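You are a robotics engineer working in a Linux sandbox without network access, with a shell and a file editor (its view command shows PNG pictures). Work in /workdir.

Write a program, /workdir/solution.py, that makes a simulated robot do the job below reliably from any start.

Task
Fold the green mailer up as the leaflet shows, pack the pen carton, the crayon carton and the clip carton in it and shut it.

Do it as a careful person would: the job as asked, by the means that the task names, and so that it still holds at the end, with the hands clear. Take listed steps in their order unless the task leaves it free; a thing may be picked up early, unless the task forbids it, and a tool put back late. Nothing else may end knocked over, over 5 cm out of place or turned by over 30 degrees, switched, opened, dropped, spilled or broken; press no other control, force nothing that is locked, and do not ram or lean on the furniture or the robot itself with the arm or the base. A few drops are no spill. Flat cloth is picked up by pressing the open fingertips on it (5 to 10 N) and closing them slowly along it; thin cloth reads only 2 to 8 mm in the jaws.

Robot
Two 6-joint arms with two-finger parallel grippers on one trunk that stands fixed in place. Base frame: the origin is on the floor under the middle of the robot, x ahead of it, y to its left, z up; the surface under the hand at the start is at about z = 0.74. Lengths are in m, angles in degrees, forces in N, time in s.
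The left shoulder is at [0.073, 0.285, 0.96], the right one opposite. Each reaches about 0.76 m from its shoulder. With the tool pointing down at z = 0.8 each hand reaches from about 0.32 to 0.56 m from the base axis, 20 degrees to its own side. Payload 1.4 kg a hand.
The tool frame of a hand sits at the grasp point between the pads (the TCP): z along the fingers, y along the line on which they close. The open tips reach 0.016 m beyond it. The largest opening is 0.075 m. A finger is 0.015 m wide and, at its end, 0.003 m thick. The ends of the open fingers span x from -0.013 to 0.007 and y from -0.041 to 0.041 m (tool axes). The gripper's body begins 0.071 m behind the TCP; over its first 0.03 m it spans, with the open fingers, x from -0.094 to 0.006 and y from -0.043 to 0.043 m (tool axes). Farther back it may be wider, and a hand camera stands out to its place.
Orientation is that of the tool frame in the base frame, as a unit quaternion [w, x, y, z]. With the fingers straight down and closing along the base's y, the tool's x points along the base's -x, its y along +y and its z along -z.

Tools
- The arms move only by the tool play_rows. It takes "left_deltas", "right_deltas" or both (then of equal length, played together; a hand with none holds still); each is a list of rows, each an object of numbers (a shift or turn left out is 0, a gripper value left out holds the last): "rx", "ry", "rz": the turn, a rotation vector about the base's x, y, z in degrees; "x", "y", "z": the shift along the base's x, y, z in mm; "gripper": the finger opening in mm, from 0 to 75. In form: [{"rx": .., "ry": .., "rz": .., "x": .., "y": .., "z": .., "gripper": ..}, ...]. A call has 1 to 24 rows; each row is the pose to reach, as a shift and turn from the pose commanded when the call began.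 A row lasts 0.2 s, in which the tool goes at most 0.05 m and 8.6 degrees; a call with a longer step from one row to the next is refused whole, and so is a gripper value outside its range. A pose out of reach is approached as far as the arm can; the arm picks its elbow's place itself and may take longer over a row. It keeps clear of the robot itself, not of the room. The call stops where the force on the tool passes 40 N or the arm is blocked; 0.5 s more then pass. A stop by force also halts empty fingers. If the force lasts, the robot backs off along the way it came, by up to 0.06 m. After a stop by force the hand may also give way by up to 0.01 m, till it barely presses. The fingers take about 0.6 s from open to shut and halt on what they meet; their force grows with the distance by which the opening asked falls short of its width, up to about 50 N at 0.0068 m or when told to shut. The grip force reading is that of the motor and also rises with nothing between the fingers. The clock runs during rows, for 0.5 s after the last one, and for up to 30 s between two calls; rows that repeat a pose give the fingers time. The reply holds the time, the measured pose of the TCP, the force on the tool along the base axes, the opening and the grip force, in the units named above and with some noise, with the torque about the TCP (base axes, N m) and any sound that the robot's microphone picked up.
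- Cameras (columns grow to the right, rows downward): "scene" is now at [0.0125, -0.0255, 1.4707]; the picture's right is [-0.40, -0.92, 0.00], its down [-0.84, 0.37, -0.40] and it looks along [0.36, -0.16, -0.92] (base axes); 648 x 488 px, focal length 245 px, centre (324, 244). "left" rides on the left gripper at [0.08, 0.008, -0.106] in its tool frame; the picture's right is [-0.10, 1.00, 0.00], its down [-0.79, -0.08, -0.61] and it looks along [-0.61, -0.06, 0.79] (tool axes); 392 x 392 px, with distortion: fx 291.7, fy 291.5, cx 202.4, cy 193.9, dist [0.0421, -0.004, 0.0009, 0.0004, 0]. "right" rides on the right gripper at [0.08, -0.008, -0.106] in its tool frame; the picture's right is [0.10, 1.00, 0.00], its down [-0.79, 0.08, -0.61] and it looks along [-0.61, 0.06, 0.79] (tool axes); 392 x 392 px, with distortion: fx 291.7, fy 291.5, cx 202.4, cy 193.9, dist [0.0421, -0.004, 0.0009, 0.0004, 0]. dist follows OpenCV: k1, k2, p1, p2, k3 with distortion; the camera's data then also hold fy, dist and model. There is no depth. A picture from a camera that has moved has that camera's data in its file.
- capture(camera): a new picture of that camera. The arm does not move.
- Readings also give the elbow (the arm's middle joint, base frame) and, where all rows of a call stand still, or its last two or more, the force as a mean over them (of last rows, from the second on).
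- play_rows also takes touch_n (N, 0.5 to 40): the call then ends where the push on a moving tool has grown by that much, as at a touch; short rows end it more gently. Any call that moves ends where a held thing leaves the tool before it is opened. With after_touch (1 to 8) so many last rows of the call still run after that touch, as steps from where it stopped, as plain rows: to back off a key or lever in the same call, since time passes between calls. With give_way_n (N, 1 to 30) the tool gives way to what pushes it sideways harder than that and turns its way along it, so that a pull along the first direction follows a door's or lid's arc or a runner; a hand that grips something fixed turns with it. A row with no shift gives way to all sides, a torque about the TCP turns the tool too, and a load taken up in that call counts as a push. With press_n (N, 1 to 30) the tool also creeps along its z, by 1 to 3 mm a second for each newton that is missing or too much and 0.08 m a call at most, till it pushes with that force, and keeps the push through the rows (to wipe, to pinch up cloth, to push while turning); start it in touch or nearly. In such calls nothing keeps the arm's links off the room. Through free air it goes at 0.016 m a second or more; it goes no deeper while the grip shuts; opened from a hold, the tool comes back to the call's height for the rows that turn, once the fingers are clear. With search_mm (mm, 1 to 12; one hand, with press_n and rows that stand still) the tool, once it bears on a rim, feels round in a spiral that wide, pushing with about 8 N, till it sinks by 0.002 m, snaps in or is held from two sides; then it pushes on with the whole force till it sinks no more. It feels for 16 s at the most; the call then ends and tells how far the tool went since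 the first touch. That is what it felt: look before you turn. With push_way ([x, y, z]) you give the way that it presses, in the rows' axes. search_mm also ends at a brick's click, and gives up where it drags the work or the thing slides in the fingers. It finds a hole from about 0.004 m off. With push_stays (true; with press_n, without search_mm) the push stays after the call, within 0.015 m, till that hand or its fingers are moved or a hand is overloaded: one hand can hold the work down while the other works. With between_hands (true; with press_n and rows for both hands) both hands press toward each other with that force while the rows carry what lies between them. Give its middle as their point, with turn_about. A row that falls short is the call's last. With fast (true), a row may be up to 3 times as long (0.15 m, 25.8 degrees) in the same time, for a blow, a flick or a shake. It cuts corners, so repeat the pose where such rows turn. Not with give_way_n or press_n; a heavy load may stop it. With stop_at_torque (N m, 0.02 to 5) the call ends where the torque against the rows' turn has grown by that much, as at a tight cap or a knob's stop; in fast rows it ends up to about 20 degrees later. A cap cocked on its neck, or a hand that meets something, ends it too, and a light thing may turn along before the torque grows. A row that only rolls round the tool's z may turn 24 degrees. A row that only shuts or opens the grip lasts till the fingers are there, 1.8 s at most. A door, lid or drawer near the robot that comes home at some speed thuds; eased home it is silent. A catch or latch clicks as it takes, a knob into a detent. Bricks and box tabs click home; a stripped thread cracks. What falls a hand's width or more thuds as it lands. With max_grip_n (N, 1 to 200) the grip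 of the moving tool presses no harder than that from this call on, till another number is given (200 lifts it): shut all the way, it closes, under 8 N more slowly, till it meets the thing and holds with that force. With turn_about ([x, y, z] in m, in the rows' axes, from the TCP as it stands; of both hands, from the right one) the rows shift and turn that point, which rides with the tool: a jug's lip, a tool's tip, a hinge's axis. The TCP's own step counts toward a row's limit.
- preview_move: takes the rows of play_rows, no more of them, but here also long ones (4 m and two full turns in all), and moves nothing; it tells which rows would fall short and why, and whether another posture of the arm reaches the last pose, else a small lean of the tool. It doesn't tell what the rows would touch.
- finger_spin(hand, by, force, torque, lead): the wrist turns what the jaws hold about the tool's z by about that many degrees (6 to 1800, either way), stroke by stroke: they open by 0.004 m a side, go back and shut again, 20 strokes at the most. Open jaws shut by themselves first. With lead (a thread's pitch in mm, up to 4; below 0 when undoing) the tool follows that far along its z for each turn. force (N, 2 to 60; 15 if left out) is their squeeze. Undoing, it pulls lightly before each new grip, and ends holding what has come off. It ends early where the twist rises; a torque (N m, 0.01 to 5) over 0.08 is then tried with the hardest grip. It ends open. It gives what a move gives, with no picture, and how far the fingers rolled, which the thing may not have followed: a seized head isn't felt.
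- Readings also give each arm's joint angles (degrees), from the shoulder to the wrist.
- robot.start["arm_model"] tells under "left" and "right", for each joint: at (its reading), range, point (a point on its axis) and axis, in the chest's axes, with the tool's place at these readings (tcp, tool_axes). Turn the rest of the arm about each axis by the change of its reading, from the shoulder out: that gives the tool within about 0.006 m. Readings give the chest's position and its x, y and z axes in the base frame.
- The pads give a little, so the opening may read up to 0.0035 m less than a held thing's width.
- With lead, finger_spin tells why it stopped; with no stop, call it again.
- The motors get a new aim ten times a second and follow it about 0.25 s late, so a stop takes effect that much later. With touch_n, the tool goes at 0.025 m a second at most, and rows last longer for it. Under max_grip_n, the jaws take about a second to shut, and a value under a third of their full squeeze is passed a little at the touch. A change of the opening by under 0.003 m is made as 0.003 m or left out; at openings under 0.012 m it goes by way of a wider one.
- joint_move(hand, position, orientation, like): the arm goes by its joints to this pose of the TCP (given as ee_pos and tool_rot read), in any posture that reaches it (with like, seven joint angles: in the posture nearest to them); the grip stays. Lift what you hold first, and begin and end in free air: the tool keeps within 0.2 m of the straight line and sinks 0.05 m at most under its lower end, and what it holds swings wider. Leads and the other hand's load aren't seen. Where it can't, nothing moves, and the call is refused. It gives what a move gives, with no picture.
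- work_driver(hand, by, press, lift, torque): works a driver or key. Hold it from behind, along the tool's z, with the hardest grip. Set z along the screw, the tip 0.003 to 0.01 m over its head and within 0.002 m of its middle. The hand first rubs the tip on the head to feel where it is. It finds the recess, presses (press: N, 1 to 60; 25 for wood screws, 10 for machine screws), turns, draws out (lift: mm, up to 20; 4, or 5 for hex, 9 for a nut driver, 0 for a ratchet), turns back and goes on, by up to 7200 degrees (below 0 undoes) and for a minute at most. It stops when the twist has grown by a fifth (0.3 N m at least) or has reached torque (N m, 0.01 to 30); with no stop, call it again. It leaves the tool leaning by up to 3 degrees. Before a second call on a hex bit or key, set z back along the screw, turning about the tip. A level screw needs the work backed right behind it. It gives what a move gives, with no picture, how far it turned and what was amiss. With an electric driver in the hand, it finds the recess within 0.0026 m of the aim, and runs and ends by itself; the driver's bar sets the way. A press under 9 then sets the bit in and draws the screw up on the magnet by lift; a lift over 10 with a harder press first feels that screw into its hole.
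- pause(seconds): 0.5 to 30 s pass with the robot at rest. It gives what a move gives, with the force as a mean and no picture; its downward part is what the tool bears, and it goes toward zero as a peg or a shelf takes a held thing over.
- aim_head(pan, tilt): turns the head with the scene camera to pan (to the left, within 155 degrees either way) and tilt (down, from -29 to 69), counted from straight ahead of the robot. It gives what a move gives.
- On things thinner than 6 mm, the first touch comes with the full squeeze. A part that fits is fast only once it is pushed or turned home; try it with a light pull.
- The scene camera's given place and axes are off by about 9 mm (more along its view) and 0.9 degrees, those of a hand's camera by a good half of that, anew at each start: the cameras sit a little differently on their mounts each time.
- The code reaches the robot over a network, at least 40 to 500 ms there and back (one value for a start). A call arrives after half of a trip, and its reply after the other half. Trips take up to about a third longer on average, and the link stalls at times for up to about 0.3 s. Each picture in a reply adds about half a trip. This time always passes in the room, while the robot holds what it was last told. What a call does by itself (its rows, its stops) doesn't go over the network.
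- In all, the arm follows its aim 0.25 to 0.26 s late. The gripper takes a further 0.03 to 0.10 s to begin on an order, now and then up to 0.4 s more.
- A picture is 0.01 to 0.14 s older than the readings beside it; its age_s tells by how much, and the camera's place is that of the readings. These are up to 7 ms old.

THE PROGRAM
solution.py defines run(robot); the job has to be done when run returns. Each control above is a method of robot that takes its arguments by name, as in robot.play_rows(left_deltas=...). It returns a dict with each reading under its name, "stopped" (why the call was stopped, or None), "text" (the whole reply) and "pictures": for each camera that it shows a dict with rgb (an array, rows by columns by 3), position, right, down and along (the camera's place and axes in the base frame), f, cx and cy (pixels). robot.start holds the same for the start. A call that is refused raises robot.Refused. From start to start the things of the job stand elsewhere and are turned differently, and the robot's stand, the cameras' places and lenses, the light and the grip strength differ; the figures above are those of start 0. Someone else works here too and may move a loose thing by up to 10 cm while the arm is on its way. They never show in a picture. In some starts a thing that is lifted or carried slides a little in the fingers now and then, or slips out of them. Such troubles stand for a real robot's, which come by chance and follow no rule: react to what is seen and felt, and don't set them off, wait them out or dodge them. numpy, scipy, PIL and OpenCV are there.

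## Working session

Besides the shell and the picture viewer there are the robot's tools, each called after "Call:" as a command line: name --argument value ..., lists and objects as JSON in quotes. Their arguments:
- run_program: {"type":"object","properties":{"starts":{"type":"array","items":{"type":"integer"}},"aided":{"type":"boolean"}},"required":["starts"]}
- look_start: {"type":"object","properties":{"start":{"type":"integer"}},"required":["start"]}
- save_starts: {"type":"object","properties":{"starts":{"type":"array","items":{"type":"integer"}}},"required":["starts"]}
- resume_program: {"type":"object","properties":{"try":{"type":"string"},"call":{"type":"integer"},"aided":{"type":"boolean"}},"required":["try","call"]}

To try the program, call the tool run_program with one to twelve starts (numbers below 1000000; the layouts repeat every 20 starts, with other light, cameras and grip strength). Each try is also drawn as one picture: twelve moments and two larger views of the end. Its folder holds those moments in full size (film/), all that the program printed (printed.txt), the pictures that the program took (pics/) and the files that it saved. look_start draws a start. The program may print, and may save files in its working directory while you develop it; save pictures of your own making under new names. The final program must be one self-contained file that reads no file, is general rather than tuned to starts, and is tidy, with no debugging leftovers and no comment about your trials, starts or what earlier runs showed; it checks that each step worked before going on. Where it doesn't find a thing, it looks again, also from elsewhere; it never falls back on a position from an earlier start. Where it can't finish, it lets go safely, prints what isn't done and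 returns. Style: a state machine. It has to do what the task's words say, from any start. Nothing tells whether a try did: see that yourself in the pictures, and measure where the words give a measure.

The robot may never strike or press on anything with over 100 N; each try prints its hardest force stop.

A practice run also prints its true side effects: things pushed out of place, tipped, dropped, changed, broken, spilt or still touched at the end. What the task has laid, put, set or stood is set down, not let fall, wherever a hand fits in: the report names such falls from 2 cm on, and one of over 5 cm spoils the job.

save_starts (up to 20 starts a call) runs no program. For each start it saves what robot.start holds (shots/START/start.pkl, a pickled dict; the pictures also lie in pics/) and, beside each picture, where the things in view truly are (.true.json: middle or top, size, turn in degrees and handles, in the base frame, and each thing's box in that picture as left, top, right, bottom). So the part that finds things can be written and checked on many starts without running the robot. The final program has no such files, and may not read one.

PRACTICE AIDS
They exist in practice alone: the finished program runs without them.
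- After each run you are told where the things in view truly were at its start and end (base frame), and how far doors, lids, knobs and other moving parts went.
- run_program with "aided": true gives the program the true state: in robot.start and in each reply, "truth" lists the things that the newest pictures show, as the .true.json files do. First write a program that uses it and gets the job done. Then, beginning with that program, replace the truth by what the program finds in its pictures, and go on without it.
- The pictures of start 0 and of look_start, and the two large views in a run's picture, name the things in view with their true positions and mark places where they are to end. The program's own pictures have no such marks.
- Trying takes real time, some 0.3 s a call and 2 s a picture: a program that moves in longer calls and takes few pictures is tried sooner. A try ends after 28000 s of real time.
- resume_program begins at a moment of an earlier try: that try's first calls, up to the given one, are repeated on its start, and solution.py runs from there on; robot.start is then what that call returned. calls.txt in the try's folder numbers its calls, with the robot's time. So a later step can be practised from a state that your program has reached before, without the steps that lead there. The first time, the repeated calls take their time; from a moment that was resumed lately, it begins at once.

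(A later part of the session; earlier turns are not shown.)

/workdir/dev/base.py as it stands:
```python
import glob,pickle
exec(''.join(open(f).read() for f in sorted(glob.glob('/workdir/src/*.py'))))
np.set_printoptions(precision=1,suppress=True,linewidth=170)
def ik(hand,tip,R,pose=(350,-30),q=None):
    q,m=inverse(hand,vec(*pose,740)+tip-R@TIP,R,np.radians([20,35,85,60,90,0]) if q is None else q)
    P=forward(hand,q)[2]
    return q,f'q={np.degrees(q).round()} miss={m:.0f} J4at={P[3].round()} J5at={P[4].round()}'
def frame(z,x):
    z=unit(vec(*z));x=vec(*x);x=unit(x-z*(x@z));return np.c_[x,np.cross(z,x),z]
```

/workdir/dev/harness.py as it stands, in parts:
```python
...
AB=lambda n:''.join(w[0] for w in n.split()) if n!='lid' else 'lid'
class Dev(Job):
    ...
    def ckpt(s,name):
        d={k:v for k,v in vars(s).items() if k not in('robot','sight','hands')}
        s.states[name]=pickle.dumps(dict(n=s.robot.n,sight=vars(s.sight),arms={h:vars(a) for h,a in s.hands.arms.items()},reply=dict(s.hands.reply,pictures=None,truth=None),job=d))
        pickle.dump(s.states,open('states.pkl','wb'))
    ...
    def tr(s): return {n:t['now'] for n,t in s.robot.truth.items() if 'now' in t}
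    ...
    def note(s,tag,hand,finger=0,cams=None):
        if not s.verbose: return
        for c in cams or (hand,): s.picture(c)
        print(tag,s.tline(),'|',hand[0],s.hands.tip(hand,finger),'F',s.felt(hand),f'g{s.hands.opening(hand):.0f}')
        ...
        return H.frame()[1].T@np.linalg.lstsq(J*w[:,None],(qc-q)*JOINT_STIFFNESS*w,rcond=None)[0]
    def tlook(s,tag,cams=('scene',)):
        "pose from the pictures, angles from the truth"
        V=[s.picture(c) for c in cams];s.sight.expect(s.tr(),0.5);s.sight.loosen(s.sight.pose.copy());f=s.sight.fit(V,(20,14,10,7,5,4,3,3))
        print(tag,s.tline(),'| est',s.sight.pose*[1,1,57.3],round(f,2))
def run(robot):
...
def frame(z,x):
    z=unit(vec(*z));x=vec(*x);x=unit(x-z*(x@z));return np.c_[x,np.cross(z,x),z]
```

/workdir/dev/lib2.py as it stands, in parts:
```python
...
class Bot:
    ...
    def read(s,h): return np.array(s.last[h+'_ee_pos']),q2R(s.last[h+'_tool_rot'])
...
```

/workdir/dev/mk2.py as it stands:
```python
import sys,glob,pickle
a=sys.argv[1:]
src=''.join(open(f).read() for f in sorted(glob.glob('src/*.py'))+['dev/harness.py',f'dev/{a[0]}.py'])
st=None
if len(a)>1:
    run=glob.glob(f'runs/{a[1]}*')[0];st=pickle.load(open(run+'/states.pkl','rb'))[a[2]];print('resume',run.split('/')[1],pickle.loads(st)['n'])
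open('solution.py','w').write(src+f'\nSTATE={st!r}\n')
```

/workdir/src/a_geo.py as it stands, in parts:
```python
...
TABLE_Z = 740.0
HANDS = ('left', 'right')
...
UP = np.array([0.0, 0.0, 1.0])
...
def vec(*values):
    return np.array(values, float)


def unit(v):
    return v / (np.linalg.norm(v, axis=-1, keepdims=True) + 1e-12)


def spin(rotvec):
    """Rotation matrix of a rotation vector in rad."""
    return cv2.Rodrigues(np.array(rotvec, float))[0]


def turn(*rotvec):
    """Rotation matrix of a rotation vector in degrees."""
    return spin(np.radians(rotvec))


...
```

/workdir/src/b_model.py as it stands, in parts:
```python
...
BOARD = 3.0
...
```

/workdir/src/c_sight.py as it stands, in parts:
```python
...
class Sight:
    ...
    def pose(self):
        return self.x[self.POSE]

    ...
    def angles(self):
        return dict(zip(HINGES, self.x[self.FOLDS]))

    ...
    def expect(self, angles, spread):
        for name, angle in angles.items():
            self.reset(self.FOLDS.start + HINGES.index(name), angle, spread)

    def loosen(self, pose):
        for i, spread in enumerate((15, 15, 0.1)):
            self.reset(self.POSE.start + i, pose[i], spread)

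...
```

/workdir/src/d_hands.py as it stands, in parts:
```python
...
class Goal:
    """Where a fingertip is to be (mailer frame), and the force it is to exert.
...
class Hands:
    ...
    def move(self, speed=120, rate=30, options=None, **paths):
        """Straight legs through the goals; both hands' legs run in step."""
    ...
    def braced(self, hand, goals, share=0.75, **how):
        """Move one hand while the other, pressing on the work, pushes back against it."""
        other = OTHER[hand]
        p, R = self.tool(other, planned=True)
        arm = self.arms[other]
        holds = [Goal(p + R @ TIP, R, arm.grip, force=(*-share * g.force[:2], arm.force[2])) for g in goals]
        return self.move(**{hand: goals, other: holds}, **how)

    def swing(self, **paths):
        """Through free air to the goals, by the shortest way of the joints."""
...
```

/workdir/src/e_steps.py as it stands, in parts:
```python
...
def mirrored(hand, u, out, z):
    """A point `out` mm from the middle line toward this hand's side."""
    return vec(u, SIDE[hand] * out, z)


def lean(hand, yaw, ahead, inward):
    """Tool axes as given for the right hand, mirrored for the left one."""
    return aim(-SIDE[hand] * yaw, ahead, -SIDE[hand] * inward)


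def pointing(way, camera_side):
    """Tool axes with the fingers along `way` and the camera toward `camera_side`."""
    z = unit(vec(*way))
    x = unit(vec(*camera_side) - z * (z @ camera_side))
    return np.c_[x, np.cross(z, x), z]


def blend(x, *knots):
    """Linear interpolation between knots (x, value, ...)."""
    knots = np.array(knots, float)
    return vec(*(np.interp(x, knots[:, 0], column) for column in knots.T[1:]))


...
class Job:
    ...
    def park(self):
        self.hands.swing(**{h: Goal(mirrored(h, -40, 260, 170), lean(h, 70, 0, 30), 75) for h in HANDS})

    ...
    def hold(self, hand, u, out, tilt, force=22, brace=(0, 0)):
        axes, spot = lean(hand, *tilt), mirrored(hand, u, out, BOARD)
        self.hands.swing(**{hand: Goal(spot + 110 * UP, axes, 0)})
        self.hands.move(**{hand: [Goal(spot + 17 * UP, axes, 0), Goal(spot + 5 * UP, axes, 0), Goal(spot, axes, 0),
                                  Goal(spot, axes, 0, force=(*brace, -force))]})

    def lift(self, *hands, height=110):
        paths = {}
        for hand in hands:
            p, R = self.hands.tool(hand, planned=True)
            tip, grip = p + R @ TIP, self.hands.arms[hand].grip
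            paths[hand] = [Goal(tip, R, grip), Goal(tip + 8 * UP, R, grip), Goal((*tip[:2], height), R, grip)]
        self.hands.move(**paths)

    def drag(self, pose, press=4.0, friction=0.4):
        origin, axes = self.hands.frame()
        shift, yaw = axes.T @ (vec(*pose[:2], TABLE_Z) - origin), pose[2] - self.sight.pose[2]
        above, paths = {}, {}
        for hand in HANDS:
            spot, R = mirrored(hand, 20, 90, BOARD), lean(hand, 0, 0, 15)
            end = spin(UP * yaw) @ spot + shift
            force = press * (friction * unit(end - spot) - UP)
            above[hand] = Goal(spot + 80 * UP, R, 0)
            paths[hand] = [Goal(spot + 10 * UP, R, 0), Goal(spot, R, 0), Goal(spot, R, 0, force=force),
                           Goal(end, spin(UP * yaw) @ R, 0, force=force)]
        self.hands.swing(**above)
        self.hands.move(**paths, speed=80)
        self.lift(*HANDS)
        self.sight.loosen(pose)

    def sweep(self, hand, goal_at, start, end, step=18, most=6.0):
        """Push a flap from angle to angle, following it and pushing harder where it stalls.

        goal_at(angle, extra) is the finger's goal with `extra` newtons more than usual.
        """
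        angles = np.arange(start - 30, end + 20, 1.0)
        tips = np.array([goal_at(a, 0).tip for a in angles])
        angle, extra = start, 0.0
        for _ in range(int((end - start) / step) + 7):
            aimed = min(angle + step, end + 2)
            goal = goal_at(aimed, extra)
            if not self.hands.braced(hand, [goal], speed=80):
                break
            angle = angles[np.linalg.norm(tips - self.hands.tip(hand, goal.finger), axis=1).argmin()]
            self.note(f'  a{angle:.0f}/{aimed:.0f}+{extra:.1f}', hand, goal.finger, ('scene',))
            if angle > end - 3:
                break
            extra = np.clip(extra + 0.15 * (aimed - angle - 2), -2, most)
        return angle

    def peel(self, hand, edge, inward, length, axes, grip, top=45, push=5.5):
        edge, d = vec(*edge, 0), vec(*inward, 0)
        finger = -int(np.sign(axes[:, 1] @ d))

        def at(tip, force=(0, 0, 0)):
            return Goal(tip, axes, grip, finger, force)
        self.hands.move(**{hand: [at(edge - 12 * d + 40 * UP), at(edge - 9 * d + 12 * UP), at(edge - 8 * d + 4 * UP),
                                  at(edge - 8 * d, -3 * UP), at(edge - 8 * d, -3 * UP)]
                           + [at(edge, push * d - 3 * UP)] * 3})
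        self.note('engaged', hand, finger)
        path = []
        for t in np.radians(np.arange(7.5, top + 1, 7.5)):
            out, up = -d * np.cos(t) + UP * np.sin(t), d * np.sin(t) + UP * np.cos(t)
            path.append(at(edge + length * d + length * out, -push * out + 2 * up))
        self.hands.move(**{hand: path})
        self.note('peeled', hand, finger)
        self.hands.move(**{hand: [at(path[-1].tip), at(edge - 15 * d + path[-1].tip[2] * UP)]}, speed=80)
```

Call:
resume_program --try "026_start8" --call 57 --aided true

```text
start 8: the program ran to its end; ended at 113 s after 9 calls; force stops 0; side effects: pen mailer is still touched; picture: runs/027_start8/film.png
truly, at the start (base frame, m): green mailer middle [0.373, -0.047, 0.741], turned -86.0 degrees; pen carton middle [0.566, 0.187, 0.748], turned -64.0 degrees; green mailer inside top [0.377, -0.047, 0.743], turned -86.0 degrees; crayon carton middle [0.404, 0.281, 0.748], turned -97.0 degrees; clip carton middle [0.422, -0.38, 0.749], turned -116.0 degrees; green mailer right front ear middle [0.291, -0.179, 0.741], turned to -0.0 degrees (shut 90.0, open 0.0); green mailer front wall middle [0.28, -0.054, 0.741], turned to 0.0 degrees (shut 90.0, open 0.0); green mailer right outer wall middle [0.383, -0.187, 0.741], turned to -0.0 degrees (shut 90.0, open 0.0); green mailer right wall top middle [0.386, -0.226, 0.741], turned to 0.0 degrees (shut 90.0, open 0.0); green mailer right inner wall middle [0.389, -0.265, 0.741], turned to 0.0 degrees (shut 90.0, open 0.0); green mailer right back ear middle [0.473, -0.165, 0.741], turned to 0.0 degrees (shut 90.0, open 0.0); green mailer back wall middle [0.466, -0.04, 0.741], turned to -0.0 degrees (shut 90.0, open 0.0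); green mailer left front ear middle [0.272, 0.071, 0.741], turned to -0.0 degrees (shut 90.0, open 0.0); green mailer left outer wall middle [0.363, 0.093, 0.741], turned to -0.0 degrees (shut 90.0, open 0.0); green mailer right lid wing middle [0.565, -0.152, 0.741], turned to 0.0 degrees (shut 90.0, open 0.0); green mailer left back ear middle [0.455, 0.085, 0.741], turned to 0.0 degrees (shut 90.0, open 0.0)
truly, at the end (base frame, m): green mailer middle [0.343, -0.027, 0.741], turned -89.0 degrees; pen carton middle [0.566, 0.187, 0.748], turned -64.0 degrees; green mailer inside top [0.347, -0.027, 0.743], turned -89.0 degrees; crayon carton middle [0.404, 0.281, 0.748], turned -97.0 degrees; clip carton middle [0.422, -0.38, 0.749], turned -116.0 degrees; green mailer front wall middle [0.251, -0.029, 0.742], turned to 1.3 degrees (shut 90.0, open 0.0); green mailer right lid wing middle [0.477, -0.143, 0.845], turned to 18.3 degrees (shut 90.0, open 0.0); green mailer right outer wall middle [0.345, -0.167, 0.742], turned to 0.4 degrees (shut 90.0, open 0.0); green mailer right front ear middle [0.254, -0.154, 0.742], turned to 0.0 degrees (shut 90.0, open 0.0); green mailer back wall middle [0.424, -0.026, 0.769], turned to 49.7 degrees (shut 90.0, open 0.0); green mailer right back ear middle [0.424, -0.151, 0.768], turned to 0.0 degrees (shut 90.0, open 0.0); green mailer right wall top middle [0.346, -0.207, 0.742], turned to -0.0 degrees (shut 90.0, open 0.0); green mailer right inner wall middle [0.347, -0.246, 0.742], turned to -0.0 degrees (shut 90.0, open 0.0); green mailer left front ear middle [0.25, 0.096, 0.743], turned to 0.9 degrees (shut 90.0, open 0.0); green mailer lid middle [0.482, -0.025, 0.84], turned to 0.9 degrees (shut 90.0, open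 0.0); green mailer left outer wall middle [0.341, 0.113, 0.742], turned to 0.2 degrees (shut 90.0, open 0.0)
truly, parts that move: green mailer right front ear turns from 90 (shut) to 0 (open) degrees: -0 at the start, -0 to -0 on the way, 0 at the end; green mailer front wall turns from 90 (shut) to 0 (open) degrees: 0 at the start, 0 to 1.3 on the way, 1.3 at the end; green mailer right outer wall turns from 90 (shut) to 0 (open) degrees: -0 at the start, -0 to 0.4 on the way, 0.4 at the end; green mailer right wall top turns from 90 (shut) to 0 (open) degrees: 0 at the start, 0 to 0 on the way, -0 at the end; green mailer right inner wall turns from 90 (shut) to 0 (open) degrees: 0 at the start, 0 to 0 on the way, -0 at the end; green mailer right back ear turns from 90 (shut) to 0 (open) degrees: 0 at the start, 0 to 0 on the way, 0 at the end; green mailer back wall turns from 90 (shut) to 0 (open) degrees: -0 at the start, -0 to 109.3 on the way, 49.7 at the end; green mailer left front ear turns from 90 (shut) to 0 (open) degrees: -0 at the start, -0 to 0.9 on the way, 0.9 at the end
held bw=2 rlw=22 @343,-29,0 | est [336.1 -21.2   1.8] 0.69
[-35.3 -63.8   5. ] [-1.4, 2.3, 7.7]
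up bw=109 rlw=17 @343,-27,1 | r [  16.5 -112.3   98.1] F [-2.4  5.5 -3. ] g19
let go bw=50 rlw=18 @343,-27,1 | est [335.4 -19.5   2.8] 0.82
TROUBLE the right hand cannot reach [ 110. -197.   91.]: [ -7.  80.  28.  88.  32. -49.]
```

```bash
cd /workdir && python3 - <<'E'
exec(open('dev/base.py').read())
for x,y,yaw in [(335,-20,3),(350,-30,0),(350,-30,-8)]:
  Z=turn(0,0,yaw);print(x,y,yaw)
  for tip,t in [((110,-178,55),(0,.93,-.36)),((113,-120,42),(-.13,.92,-.36)),((115,-62,36),(-.25,.9,-.36)),((115,-62,36),(-.18,.9,-.38)),((64,-62,68),(-.3,.8,-.52))]:
    print(ik('right',Z@vec(*tip),Z@pointing(t,np.cross(UP,t)),(x,y))[1])
E
```

```text
335 -20 3
q=[ -8.  69.  66.  71.  24. -27.] miss=0 J4at=[ 538. -364.  928.] J5at=[ 507. -360.  861.]
q=[  1.  75.  55.  74.  23. -26.] miss=0 J4at=[ 560. -292.  915.] J5at=[ 530. -292.  848.]
q=[  9.  85.  36.  83.  23. -25.] miss=0 J4at=[ 578. -219.  910.] J5at=[ 549. -223.  842.]
q=[  9.  75.  56.  63.  23. -15.] miss=0 J4at=[ 555. -226.  918.] J5at=[ 537. -228.  846.]
q=[ 12.  62.  69.  68.  33. -21.] miss=0 J4at=[ 527. -199.  973.] J5at=[ 505. -204.  903.]
350 -30 0
q=[-10.  68.  67.  69.  23. -26.] miss=0 J4at=[ 534. -383.  928.] J5at=[ 504. -378.  861.]
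q=[ -1.  75.  56.  73.  23. -25.] miss=0 J4at=[ 559. -313.  916.] J5at=[ 530. -312.  848.]
q=[  6.  85.  36.  81.  23. -24.] miss=0 J4at=[ 581. -241.  910.] J5at=[ 553. -244.  842.]
q=[  6.  74.  56.  62.  23. -13.] miss=0 J4at=[ 557. -247.  918.] J5at=[ 541. -249.  846.]
q=[ 10.  62.  69.  67.  33. -20.] miss=0 J4at=[ 531. -219.  974.] J5at=[ 510. -222.  903.]
350 -30 -8
q=[-14.  57.  90.  47.  22. -15.] miss=0 J4at=[ 472. -401.  933.] J5at=[ 454. -396.  861.]
q=[ -5.  62.  82.  48.  22. -13.] miss=0 J4at=[ 504. -336.  920.] J5at=[ 489. -335.  848.]
q=[  4.  69.  69.  52.  21. -11.] miss=0 J4at=[ 534. -270.  914.] J5at=[ 521. -270.  842.]
q=[ 3. 63. 80. 36. 22.  0.] miss=0 J4at=[ 509. -273.  920.] J5at=[ 509. -273.  846.]
q=[ 8. 52. 86. 49. 32. -9.] miss=0 J4at=[ 492. -241.  976.] J5at=[ 482. -243.  903.]
```

```bash
cd /workdir && cat > dev/x4.py <<'E'
def wall(b,s,v):
    B=np.radians(b);return vec(56.5+s*np.cos(B),v,s*np.sin(B)),vec(-np.sin(B),0,np.cos(B))
def job(j):
    H=j.hands;h='right'
    b0=j.sight.angles['back wall']
    def push(b,f=None,v=-62,s=68,t=None):
        t=t or blend(b,(45,-.18,.9,-.37),(90,-.27,.8,-.52),(130,-.33,.67,-.67))
        p,n=wall(b,s,v)
        return Goal(p-7*n,pointing(t,np.cross(UP,t)),0,0,n*(0 if f is None else f+blend(b,(b0,0),(105,4),(160,8))))
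    side=(0,.93,-.36)
    H.swing(right=push(b0,v=-205,s=90,t=side));H.move(right=[push(b0-14,v=-170,s=72,t=side),push(b0-14)],speed=80);j.note('behind',h,0,('scene','right'))
    j.sweep(h,push,b0,162)
    print('   left',H.tip('left'));j.ckpt('down')
    H.braced(h,[push(140,-4),push(110,-3),push(80),push(60),push(60,v=-180,s=80,t=side)])
    j.lift('left');j.park();j.tlook('done');j.ckpt('back')
E
python3 dev/mk2.py x4 027 lifted
```

```text
resume 027_start8 66
```

Call:
resume_program --try "027_start8" --call 66 --aided true

```text
start 8: the program ran to its end; ended at 147 s after 34 calls; force stops 0; side effects: none; picture: runs/028_start8/film.png
truly, at the start (base frame, m): green mailer middle [0.373, -0.047, 0.741], turned -86.0 degrees; pen carton middle [0.566, 0.187, 0.748], turned -64.0 degrees; green mailer inside top [0.377, -0.047, 0.743], turned -86.0 degrees; crayon carton middle [0.404, 0.281, 0.748], turned -97.0 degrees; clip carton middle [0.422, -0.38, 0.749], turned -116.0 degrees; green mailer right front ear middle [0.291, -0.179, 0.741], turned to -0.0 degrees (shut 90.0, open 0.0); green mailer front wall middle [0.28, -0.054, 0.741], turned to 0.0 degrees (shut 90.0, open 0.0); green mailer right outer wall middle [0.383, -0.187, 0.741], turned to -0.0 degrees (shut 90.0, open 0.0); green mailer right wall top middle [0.386, -0.226, 0.741], turned to 0.0 degrees (shut 90.0, open 0.0); green mailer right inner wall middle [0.389, -0.265, 0.741], turned to 0.0 degrees (shut 90.0, open 0.0); green mailer right back ear middle [0.473, -0.165, 0.741], turned to 0.0 degrees (shut 90.0, open 0.0); green mailer back wall middle [0.466, -0.04, 0.741], turned to -0.0 degrees (shut 90.0, open 0.0); green mailer left front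 ear middle [0.272, 0.071, 0.741], turned to -0.0 degrees (shut 90.0, open 0.0); green mailer left outer wall middle [0.363, 0.093, 0.741], turned to -0.0 degrees (shut 90.0, open 0.0); green mailer right lid wing middle [0.565, -0.152, 0.741], turned to 0.0 degrees (shut 90.0, open 0.0); green mailer left back ear middle [0.455, 0.085, 0.741], turned to 0.0 degrees (shut 90.0, open 0.0)
truly, at the end (base frame, m): green mailer middle [0.344, -0.028, 0.741], turned -89.0 degrees; pen carton middle [0.566, 0.187, 0.748], turned -64.0 degrees; green mailer inside top [0.348, -0.028, 0.743], turned -89.0 degrees; crayon carton middle [0.404, 0.281, 0.748], turned -97.0 degrees; clip carton middle [0.422, -0.38, 0.749], turned -116.0 degrees; green mailer left inner wall middle [0.34, 0.191, 0.742], turned to 0.0 degrees (shut 90.0, open 0.0); green mailer right inner wall middle [0.347, -0.247, 0.742], turned to -0.0 degrees (shut 90.0, open 0.0); green mailer left wall top middle [0.341, 0.152, 0.742], turned to 0.1 degrees (shut 90.0, open 0.0); green mailer right wall top middle [0.347, -0.208, 0.742], turned to -0.0 degrees (shut 90.0, open 0.0); green mailer right lid wing middle [0.443, -0.145, 0.863], turned to 14.1 degrees (shut 90.0, open 0.0); green mailer left lid wing middle [0.444, 0.093, 0.86], turned to 0.3 degrees (shut 90.0, open 0.0); green mailer left outer wall middle [0.342, 0.112, 0.741], turned to -0.0 degrees (shut 90.0, open 0.0); green mailer right outer wall middle [0.346, -0.168, 0.742], turned to 0.0 degrees (shut 90.0, open 0.0); green mailer left back ear middle [0.409, 0.098, 0.775], turned to -1.3 degrees (shut 90.0, open 0.0); green mailer left front ear middle [0.25, 0.096, 0.743], turned to 0.9 degrees (shut 90.0, open 0.0); green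 mailer right back ear middle [0.413, -0.152, 0.775], turned to -1.3 degrees (shut 90.0, open 0.0)
truly, parts that move: green mailer right front ear turns from 90 (shut) to 0 (open) degrees: -0 at the start, -0 to -0 on the way, 0 at the end; green mailer front wall turns from 90 (shut) to 0 (open) degrees: 0 at the start, 0 to 1.3 on the way, 1.2 at the end; green mailer right outer wall turns from 90 (shut) to 0 (open) degrees: -0 at the start, -0 to 0.4 on the way, 0 at the end; green mailer right wall top turns from 90 (shut) to 0 (open) degrees: 0 at the start, 0 to 0 on the way, -0 at the end; green mailer right inner wall turns from 90 (shut) to 0 (open) degrees: 0 at the start, 0 to 0 on the way, -0 at the end; green mailer right back ear turns from 90 (shut) to 0 (open) degrees: 0 at the start, -1.8 to 0 on the way, -1.3 at the end; green mailer back wall turns from 90 (shut) to 0 (open) degrees: -0 at the start, -0 to 135.4 on the way, 73.5 at the end; green mailer left front ear turns from 90 (shut) to 0 (open) degrees: -0 at the start, -0 to 0.9 on the way, 0.9 at the end
behind bw=50 rlw=19 @343,-27,1 | r [115.6 -63.5  35.5] F [-1.2  0.7  0.2] g0
  a70/68+0.0 bw=70 rlw=18 @343,-27,1 | r [ 84.6 -62.7  57.4] F [-1.3  0.4  0.2] g0
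  a90/88+-0.6 bw=90 rlw=18 @343,-27,1 | r [ 63.8 -63.4  64.8] F [-2.2  0.7 -0.4] g0
  a110/108+-1.2 bw=110 rlw=18 @343,-27,1 | r [ 40.2 -63.8  63.7] F [-2.9  1.  -1.7] g0
  a120/128+-1.8 bw=120 lid=-8 rlw=18 tf=-2 @343,-27,1 | r [ 31.1 -61.8  56.5] F [-5.3  0.8 -3.6] g0
  a125/138+-0.9 bw=124 lid=-13 rlw=18 tf=-4 @343,-27,1 | r [ 30.3 -62.2  48.2] F [-6.9  0.9 -4.8] g0
  a125/143+0.8 bw=125 lid=-14 rlw=18 tf=-4 @343,-27,1 | r [ 34.  -61.5  40.2] F [-8.2  0.4 -5.6] g0
  a126/143+3.1 bw=126 lid=-15 rlw=18 tf=-5 @343,-27,1 | r [ 34.4 -63.4  38. ] F [-9.2  0.4 -6.5] g0
  a131/144+5.4 bw=127 lid=-16 rlw=18 tf=-5 @343,-27,1 | r [ 31.  -64.1  37.1] F [-10.2   0.5  -6.7] g0
  a138/149+6.0 bw=135 lid=-26 rlw=15 tf=-5 @343,-27,1 | r [ 25.  -64.7  35.6] F [-9.3  1.4 -7.7] g0
  a139/156+6.0 bw=135 lid=-27 rbe=-2 rlw=14 tf=-5 @343,-27,1 | r [ 27.4 -60.   31.5] F [-9.4  0.5 -8.3] g0
  a139/157+6.0 bw=135 lid=-27 rbe=-2 rlw=14 tf=-5 @343,-27,1 | r [ 27.4 -60.1  31.3] F [-9.2  0.9 -8.6] g0
  a139/157+6.0 bw=135 lid=-27 rbe=-2 rlw=14 tf=-5 @343,-27,1 | r [ 27.4 -60.1  31.4] F [-9.2  0.9 -8.6] g0
  a139/157+6.0 bw=135 lid=-27 rbe=-2 rlw=14 tf=-5 @343,-27,1 | r [ 27.5 -60.   31.4] F [-9.1  0.8 -8.6] g0
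   left [-32.7 -61.8   4.5]
done rlw=14 @344,-28,1 | est [336.9 -19.9   2.8] 0.38
```

```bash
cd /workdir && cat > dev/x4.py <<'E'
def wall(b,s,v):
    B=np.radians(b);return vec(56.5+s*np.cos(B),v,s*np.sin(B)),vec(-np.sin(B),0,np.cos(B))
def job(j):
    H=j.hands;h='right'
    b0=j.sight.angles['back wall']
    def push(b,f=None,v=-62,s=68,t=None):
        t=t or blend(b,(45,-.18,.9,-.37),(90,-.27,.8,-.52),(130,-.33,.67,-.67))
        p,n=wall(b,s,v);out=unit(p-vec(56.5,v,0))
        return Goal(p-7*n,pointing(t,np.cross(UP,t)),0,0,(n+.2*out)*(0 if f is None else f+blend(b,(b0,0),(108,2.5),(120,6),(135,8),(160,9))))
    side=(0,.93,-.36)
    H.swing(right=push(b0,v=-205,s=90,t=side));H.move(right=[push(b0-14,v=-170,s=72,t=side),push(b0-14)],speed=80)
    H.braced(h,[push(70,0),push(90,0),push(108,0)])
    j.sweep(h,push,108,162,step=11)
    print('   left',H.tip('left'))
    g=push(164,2)
    H.move(right=[g],left=[Goal((-36,-65,3),lean('left',85,2,22),0,force=(2,0,-5))]);j.note('tilted',h,0,('scene',))
    j.ckpt('down')
    H.braced(h,[push(140,-5),push(110,-3),push(80),push(60),push(60,v=-180,s=80,t=side)])
    j.lift('left');j.park();j.tlook('done',('scene','left','right'));j.ckpt('back')
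E
python3 dev/mk2.py x4 027 lifted
```

```text
resume 027_start8 66
```

Call:
resume_program --try "027_start8" --call 66 --aided true

```text
start 8: the program ran to its end; ended at 146 s after 33 calls; force stops 0; side effects: none; picture: runs/029_start8/film.png
truly, at the start (base frame, m): green mailer middle [0.373, -0.047, 0.741], turned -86.0 degrees; pen carton middle [0.566, 0.187, 0.748], turned -64.0 degrees; green mailer inside top [0.377, -0.047, 0.743], turned -86.0 degrees; crayon carton middle [0.404, 0.281, 0.748], turned -97.0 degrees; clip carton middle [0.422, -0.38, 0.749], turned -116.0 degrees; green mailer right front ear middle [0.291, -0.179, 0.741], turned to -0.0 degrees (shut 90.0, open 0.0); green mailer front wall middle [0.28, -0.054, 0.741], turned to 0.0 degrees (shut 90.0, open 0.0); green mailer right outer wall middle [0.383, -0.187, 0.741], turned to -0.0 degrees (shut 90.0, open 0.0); green mailer right wall top middle [0.386, -0.226, 0.741], turned to 0.0 degrees (shut 90.0, open 0.0); green mailer right inner wall middle [0.389, -0.265, 0.741], turned to 0.0 degrees (shut 90.0, open 0.0); green mailer right back ear middle [0.473, -0.165, 0.741], turned to 0.0 degrees (shut 90.0, open 0.0); green mailer back wall middle [0.466, -0.04, 0.741], turned to -0.0 degrees (shut 90.0, open 0.0); green mailer left front ear middle [0.272, 0.071, 0.741], turned to -0.0 degrees (shut 90.0, open 0.0); green mailer left outer wall middle [0.363, 0.093, 0.741], turned to -0.0 degrees (shut 90.0, open 0.0); green mailer right lid wing middle [0.565, -0.152, 0.741], turned to 0.0 degrees (shut 90.0, open 0.0); green mailer left back ear middle [0.455, 0.085, 0.741], turned to 0.0 degrees (shut 90.0, open 0.0)
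truly, at the end (base frame, m): green mailer middle [0.342, -0.027, 0.741], turned -90.0 degrees; pen carton middle [0.566, 0.187, 0.748], turned -64.0 degrees; green mailer inside top [0.346, -0.027, 0.743], turned -90.0 degrees; crayon carton middle [0.404, 0.281, 0.748], turned -97.0 degrees; clip carton middle [0.422, -0.38, 0.749], turned -116.0 degrees; green mailer left inner wall middle [0.341, 0.192, 0.742], turned to 0.0 degrees (shut 90.0, open 0.0); green mailer right inner wall middle [0.344, -0.246, 0.742], turned to -0.1 degrees (shut 90.0, open 0.0); green mailer left wall top middle [0.341, 0.152, 0.742], turned to 0.1 degrees (shut 90.0, open 0.0); green mailer right wall top middle [0.343, -0.207, 0.742], turned to -0.1 degrees (shut 90.0, open 0.0); green mailer right lid wing middle [0.449, -0.145, 0.855], turned to 12.3 degrees (shut 90.0, open 0.0); green mailer left outer wall middle [0.342, 0.113, 0.742], turned to 0.0 degrees (shut 90.0, open 0.0); green mailer left lid wing middle [0.452, 0.092, 0.851], turned to 0.3 degrees (shut 90.0, open 0.0); green mailer right outer wall middle [0.343, -0.167, 0.742], turned to 0.4 degrees (shut 90.0, open 0.0); green mailer left front ear middle [0.25, 0.097, 0.742], turned to 0.9 degrees (shut 90.0, open 0.0); green mailer left back ear middle [0.411, 0.097, 0.775], turned to -13.8 degrees (shut 90.0, open 0.0); green mailer right back ear middle [0.412, -0.151, 0.775], turned to -13.8 degrees (shut 90.0, open 0.0)
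truly, parts that move: green mailer right front ear turns from 90 (shut) to 0 (open) degrees: -0 at the start, -0 to -0 on the way, 0 at the end; green mailer front wall turns from 90 (shut) to 0 (open) degrees: 0 at the start, 0 to 1.3 on the way, 0.9 at the end; green mailer right outer wall turns from 90 (shut) to 0 (open) degrees: -0 at the start, -0 to 0.5 on the way, 0.4 at the end; green mailer right wall top turns from 90 (shut) to 0 (open) degrees: 0 at the start, -0.1 to 0 on the way, -0.1 at the end; green mailer right inner wall turns from 90 (shut) to 0 (open) degrees: 0 at the start, -0.1 to 0 on the way, -0.1 at the end; green mailer right back ear turns from 90 (shut) to 0 (open) degrees: 0 at the start, -34.4 to 0 on the way, -13.8 at the end; green mailer back wall turns from 90 (shut) to 0 (open) degrees: -0 at the start, -0 to 149 on the way, 78.9 at the end; green mailer left front ear turns from 90 (shut) to 0 (open) degrees: -0 at the start, -0 to 0.9 on the way, 0.9 at the end
  a123/119+0.0 bw=122 lid=-10 rlw=18 tf=-3 @343,-27,1 | r [ 22.5 -61.8  66.1] F [-4.7  0.1 -2.5] g0
  a136/134+-0.9 bw=134 lid=-25 rlw=16 tf=-5 @343,-27,1 | r [ 10.2 -63.   55.2] F [-6.1  0.9 -5.5] g0
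  a138/147+-1.5 bw=137 lid=-29 rbe=-4 rlw=12 tf=-5 @343,-27,1 | r [ 13.1 -60.7  47.8] F [-6.8  1.  -7. ] g0
  a139/149+-0.4 bw=137 lid=-29 rbe=-4 rlw=12 tf=-5 @343,-27,1 | r [ 13.5 -60.5  46.1] F [-7.3  1.3 -8.1] g0
  a140/150+0.8 bw=138 lid=-31 rbe=-6 rlw=10 tf=-5 @343,-27,1 | r [ 14.3 -59.3  43.3] F [-8.4  0.3 -8.4] g0
  a142/151+1.9 bw=139 lid=-32 rbe=-8 rlw=8 tf=-4 @343,-27,1 | r [ 12.4 -59.2  42.8] F [-8.7  0.3 -9.2] g0
  a144/153+3.0 bw=140 lid=-34 rbe=-11 rlw=7 tf=-4 @343,-27,1 | r [ 10.4 -59.6  41.8] F [-8.9  0.7 -9.7] g0
  a146/155+4.0 bw=142 lid=-36 rbe=-14 rlw=5 tf=-3 @343,-27,1 | r [  8.1 -60.1  40.5] F [ -9.3   1.  -10.1] g0
  a147/157+5.1 bw=143 lid=-37 rbe=-17 rlw=4 tf=-3 @343,-27,1 | r [  7.1 -60.2  39.3] F [ -9.6   1.3 -10.5] g0
  a148/158+6.0 bw=143 lid=-38 rbe=-18 rlw=3 tf=-3 @343,-27,1 | r [  6.8 -60.1  38.9] F [ -9.7   1.6 -10.9] g0
  a149/159+6.0 bw=144 lbe=-20 lid=-39 rbe=-20 rlw=2 tf=-2 @343,-27,1 | r [  5.9 -59.8  38.3] F [ -9.5   1.6 -11. ] g0
   left [-31.9 -60.8   4.1]
tilted bw=149 lbe=-34 lid=-76 rbe=-34 rlw=16 @342,-27,0 | r [  2.5 -59.5  34. ] F [ -7.1   2.2 -11.9] g0
done lbe=-14 rbe=-14 rlw=12 @342,-27,0 | est [334.5 -18.    2.3] 0.38
```

```bash
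cd /workdir
python3 - <<'E'
s=open('src/e_steps.py').read()
a=s.index('    def drag(');b=s.index('    def sweep(')
s=s[:a]+'''    def drag(self, pose, press=4.0, friction=0.5):
        origin, axes = self.hands.frame()
        shift, yaw = axes.T @ (vec(*pose[:2], TABLE_Z) - origin), pose[2] - self.sight.pose[2]
        spots = {hand: mirrored(hand, -10, 95, BOARD) for hand in HANDS}
        tilt = {hand: lean(hand, 80, 5, 15) for hand in HANDS}
        self.hands.swing(**{h: Goal(spots[h] + 100 * UP, tilt[h], 0) for h in HANDS})
        self.hands.move(**{h: Goal(spots[h] + 8 * UP, tilt[h], 0) for h in HANDS})
        self.hands.move(**{h: [Goal(spots[h], tilt[h], 0), Goal(spots[h], tilt[h], 0, force=-press * UP)]
                           for h in HANDS}, speed=25)
        ends = {h: spin(UP * yaw) @ (self.hands.tip(h) * (1, 1, 0) + BOARD * UP) + shift for h in HANDS}
        for _ in range(3):
            misses = {h: (ends[h] - self.hands.tip(h)) * (1, 1, 0) for h in HANDS}
            if max(np.linalg.norm(miss) for miss in misses.values()) < 4:
                break
            self.hands.move(**{h: Goal(ends[h], spin(UP * yaw) @ tilt[h], 0, force=press * (friction * unit(miss) - UP))
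                               for h, miss in misses.items()}, speed=80)
            print('drag', misses)
            friction += 0.15
        self.lift(*HANDS)
        self.sight.loosen(pose)

'''+s[b:]
open('src/e_steps.py','w').write(s)
s=open('dev/harness.py').read()
s=s.replace("""s.sight.expect(s.tr(),0.5);""","""s.sight.expect({n:a for n,a in s.sight.angles.items()},3);s.sight.expect(kw or {},8);s.sight.expect(s.tr(),0.5);""").replace("def tlook(s,tag,cams=('scene',)):","def tlook(s,tag,cams=('scene',),kw=None):")
s=s.replace("round(f,2))","round(f,2),' '.join(f'{AB(n)}~{a:.0f}' for n,a in s.sight.angles.items() if n not in s.tr() and abs(a)>2))")
open('dev/harness.py','w').write(s)
E
cat > dev/x5.py <<'E'
def job(j):
    H=j.hands;h='right'
    j.tlook('start',kw={'back wall':79,'lid':-37})
    j.drag((380,-25,0));j.park();j.tlook('dragged');j.ckpt('dragged')
    j.hold('left',35,-30,(85,0,22))
    ax=lean(h,90,10,8)
    H.swing(right=Goal((-135,-35,80),ax,40,1))
    j.tlook('held',('scene','right'))
    j.peel(h,(-129.3,-35),(1,0),73,ax,40,push=6)
    j.tlook('set',('scene','right'));j.ckpt('fpeel')
E
python3 - <<'E'
s=open('/workdir/src/e_steps.py').read()
a=s.index('    def peel(')
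s=s[:a]+'''    def peel(self, hand, edge, inward, length, axes, grip, top=45, push=5.5, lift=2.5):
        edge, d = vec(*edge, 0), vec(*inward, 0)
        finger = -int(np.sign(axes[:, 1] @ d))

        def at(tip, force=(0, 0, 0)):
            return Goal(tip, axes, grip, finger, force)
        self.hands.move(**{hand: [at(edge - 10 * d + 40 * UP), at(edge - 8 * d + 8 * UP)]})
        self.hands.braced(hand, [at(edge - 7 * d + 4 * UP), at(edge - 7 * d), at(edge - 7 * d, -3 * UP)]
                          + [at(edge, push * d - 3 * UP)] * 3)
        self.note('engaged', hand, finger)
        path = []
        for t in np.radians(np.arange(7.5, top + 1, 7.5)):
            out, up = -d * np.cos(t) + UP * np.sin(t), d * np.sin(t) + UP * np.cos(t)
            path.append(at(edge + length * d + length * out, -push * out + lift * up))
        self.hands.braced(hand, path)
        self.note('peeled', hand, finger)
        self.hands.braced(hand, [at(path[-1].tip), at(edge - 8 * d + path[-1].tip[2] * UP)], speed=80)
'''
open('/workdir/src/e_steps.py','w').write(s)
E
python3 dev/mk2.py x5 029 back
```

```text
resume 029_start8 99
```

Call:
resume_program --try "029_start8" --call 99 --aided true

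```text
start 8: the program ran to its end; ended at 174 s after 23 calls; force stops 0; side effects: pen mailer is still touched; picture: runs/030_start8/film.png
truly, at the start (base frame, m): green mailer middle [0.373, -0.047, 0.741], turned -86.0 degrees; pen carton middle [0.566, 0.187, 0.748], turned -64.0 degrees; green mailer inside top [0.377, -0.047, 0.743], turned -86.0 degrees; crayon carton middle [0.404, 0.281, 0.748], turned -97.0 degrees; clip carton middle [0.422, -0.38, 0.749], turned -116.0 degrees; green mailer right front ear middle [0.291, -0.179, 0.741], turned to -0.0 degrees (shut 90.0, open 0.0); green mailer front wall middle [0.28, -0.054, 0.741], turned to 0.0 degrees (shut 90.0, open 0.0); green mailer right outer wall middle [0.383, -0.187, 0.741], turned to -0.0 degrees (shut 90.0, open 0.0); green mailer right wall top middle [0.386, -0.226, 0.741], turned to 0.0 degrees (shut 90.0, open 0.0); green mailer right inner wall middle [0.389, -0.265, 0.741], turned to 0.0 degrees (shut 90.0, open 0.0); green mailer right back ear middle [0.473, -0.165, 0.741], turned to 0.0 degrees (shut 90.0, open 0.0); green mailer back wall middle [0.466, -0.04, 0.741], turned to -0.0 degrees (shut 90.0, open 0.0); green mailer left front ear middle [0.272, 0.071, 0.741], turned to -0.0 degrees (shut 90.0, open 0.0); green mailer left outer wall middle [0.363, 0.093, 0.741], turned to -0.0 degrees (shut 90.0, open 0.0); green mailer right lid wing middle [0.565, -0.152, 0.741], turned to 0.0 degrees (shut 90.0, open 0.0); green mailer left back ear middle [0.455, 0.085, 0.741], turned to 0.0 degrees (shut 90.0, open 0.0)
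truly, at the end (base frame, m): green mailer middle [0.381, -0.033, 0.741], turned -90.0 degrees; pen carton middle [0.566, 0.187, 0.748], turned -64.0 degrees; green mailer inside top [0.385, -0.033, 0.743], turned -90.0 degrees; crayon carton middle [0.404, 0.281, 0.748], turned -97.0 degrees; clip carton middle [0.422, -0.38, 0.749], turned -116.0 degrees; green mailer back wall middle [0.451, -0.033, 0.776], turned to 69.5 degrees (shut 90.0, open 0.0); green mailer right back ear middle [0.456, -0.157, 0.772], turned to -13.8 degrees (shut 90.0, open 0.0); green mailer right front ear middle [0.29, -0.159, 0.742], turned to 0.0 degrees (shut 90.0, open 0.0); green mailer lid middle [0.509, -0.033, 0.84], turned to -35.8 degrees (shut 90.0, open 0.0); green mailer right outer wall middle [0.382, -0.173, 0.741], turned to 0.0 degrees (shut 90.0, open 0.0); green mailer front wall middle [0.288, -0.034, 0.742], turned to 0.2 degrees (shut 90.0, open 0.0); green mailer left back ear middle [0.455, 0.092, 0.772], turned to -13.8 degrees (shut 90.0, open 0.0); green mailer right wall top middle [0.382, -0.213, 0.742], turned to 0.0 degrees (shut 90.0, open 0.0); green mailer left outer wall middle [0.381, 0.107, 0.742], turned to 0.0 degrees (shut 90.0, open 0.0); green mailer right inner wall middle [0.382, -0.252, 0.742], turned to -0.0 degrees (shut 90.0, open 0.0); green mailer left lid wing middle [0.508, 0.086, 0.84], turned to 0.3 degrees (shut 90.0, open 0.0)
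truly, parts that move: green mailer right front ear turns from 90 (shut) to 0 (open) degrees: -0 at the start, -0 to -0 on the way, 0 at the end; green mailer front wall turns from 90 (shut) to 0 (open) degrees: 0 at the start, 0 to 1.3 on the way, 0.2 at the end; green mailer right outer wall turns from 90 (shut) to 0 (open) degrees: -0 at the start, -0 to 0.5 on the way, 0 at the end; green mailer right wall top turns from 90 (shut) to 0 (open) degrees: 0 at the start, -0.1 to 0 on the way, 0 at the end; green mailer right inner wall turns from 90 (shut) to 0 (open) degrees: 0 at the start, -0.1 to 0 on the way, -0 at the end; green mailer right back ear turns from 90 (shut) to 0 (open) degrees: 0 at the start, -34.4 to 0 on the way, -13.8 at the end; green mailer back wall turns from 90 (shut) to 0 (open) degrees: -0 at the start, -0 to 149 on the way, 69.5 at the end; green mailer left front ear turns from 90 (shut) to 0 (open) degrees: -0 at the start, -0 to 0.9 on the way, 0.8 at the end
start lbe=-14 rbe=-14 rlw=12 @342,-27,0 | est [334.5 -18.    2.2] 0.81 bw~80 lid~-38
drag {'left': array([48.9, -8.4,  0. ]), 'right': array([41.4, -8.2, -0. ])}
drag {'left': array([ 3.2, -3.4,  0. ]), 'right': array([ 0.7, -0.6, -0. ])}
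drag {'left': array([-4.8,  4. , -0. ]), 'right': array([-4.4,  2.4, -0. ])}
dragged lbe=-14 rlw=12 @381,-33,0 | est [373.7 -22.5   2.2] 0.97 fw~3 bw~72 lid~-38 rbe~-14
  !! 112 {'right hand out of reach, approached as far as the arm can': 'row 6 (row 6: the arm would meet the other arm; short by 0.01 m and 1.0 degrees)'}
held bw=70 lbe=-14 lid=-36 rbe=-14 rlw=12 @381,-33,0 | est [374.  -23.    2.2] 0.72 tf~-3
  !! 115 {'right hand out of reach, approached as far as the arm can': 'row 1 (row 1: the arm would meet the other arm; short by 0.022 m and 2.0 degrees)'}
  !! 116 {'right hand out of reach, approached as far as the arm can': 'row 1 (row 1: the arm would meet the other arm; short by 0.025 m and 2.0 degrees)'}
engaged bw=70 lbe=-14 lid=-36 rbe=-14 @381,-33,0 | r [-94.7 -99.4 100.8] F [0. 0. 0.] g40
  !! 118 {'right hand out of reach, approached as far as the arm can': 'row 1 (row 1: the arm would meet the other arm; short by 0.026 m and 3.0 degrees)'}
peeled bw=70 lbe=-14 lid=-36 rbe=-14 @381,-33,0 | r [-94.8 -99.2 100.8] F [0. 0. 0.] g40
  !! 120 {'right hand out of reach, approached as far as the arm can': 'row 1 (row 1: the arm would meet the other arm; short by 0.017 m and 2.0 degrees)'}
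set bw=70 lbe=-14 lid=-36 rbe=-14 @381,-33,0 | est [373.9 -23.1   2.2] 0.73 tf~-4 lfe~2 rlw~12
```

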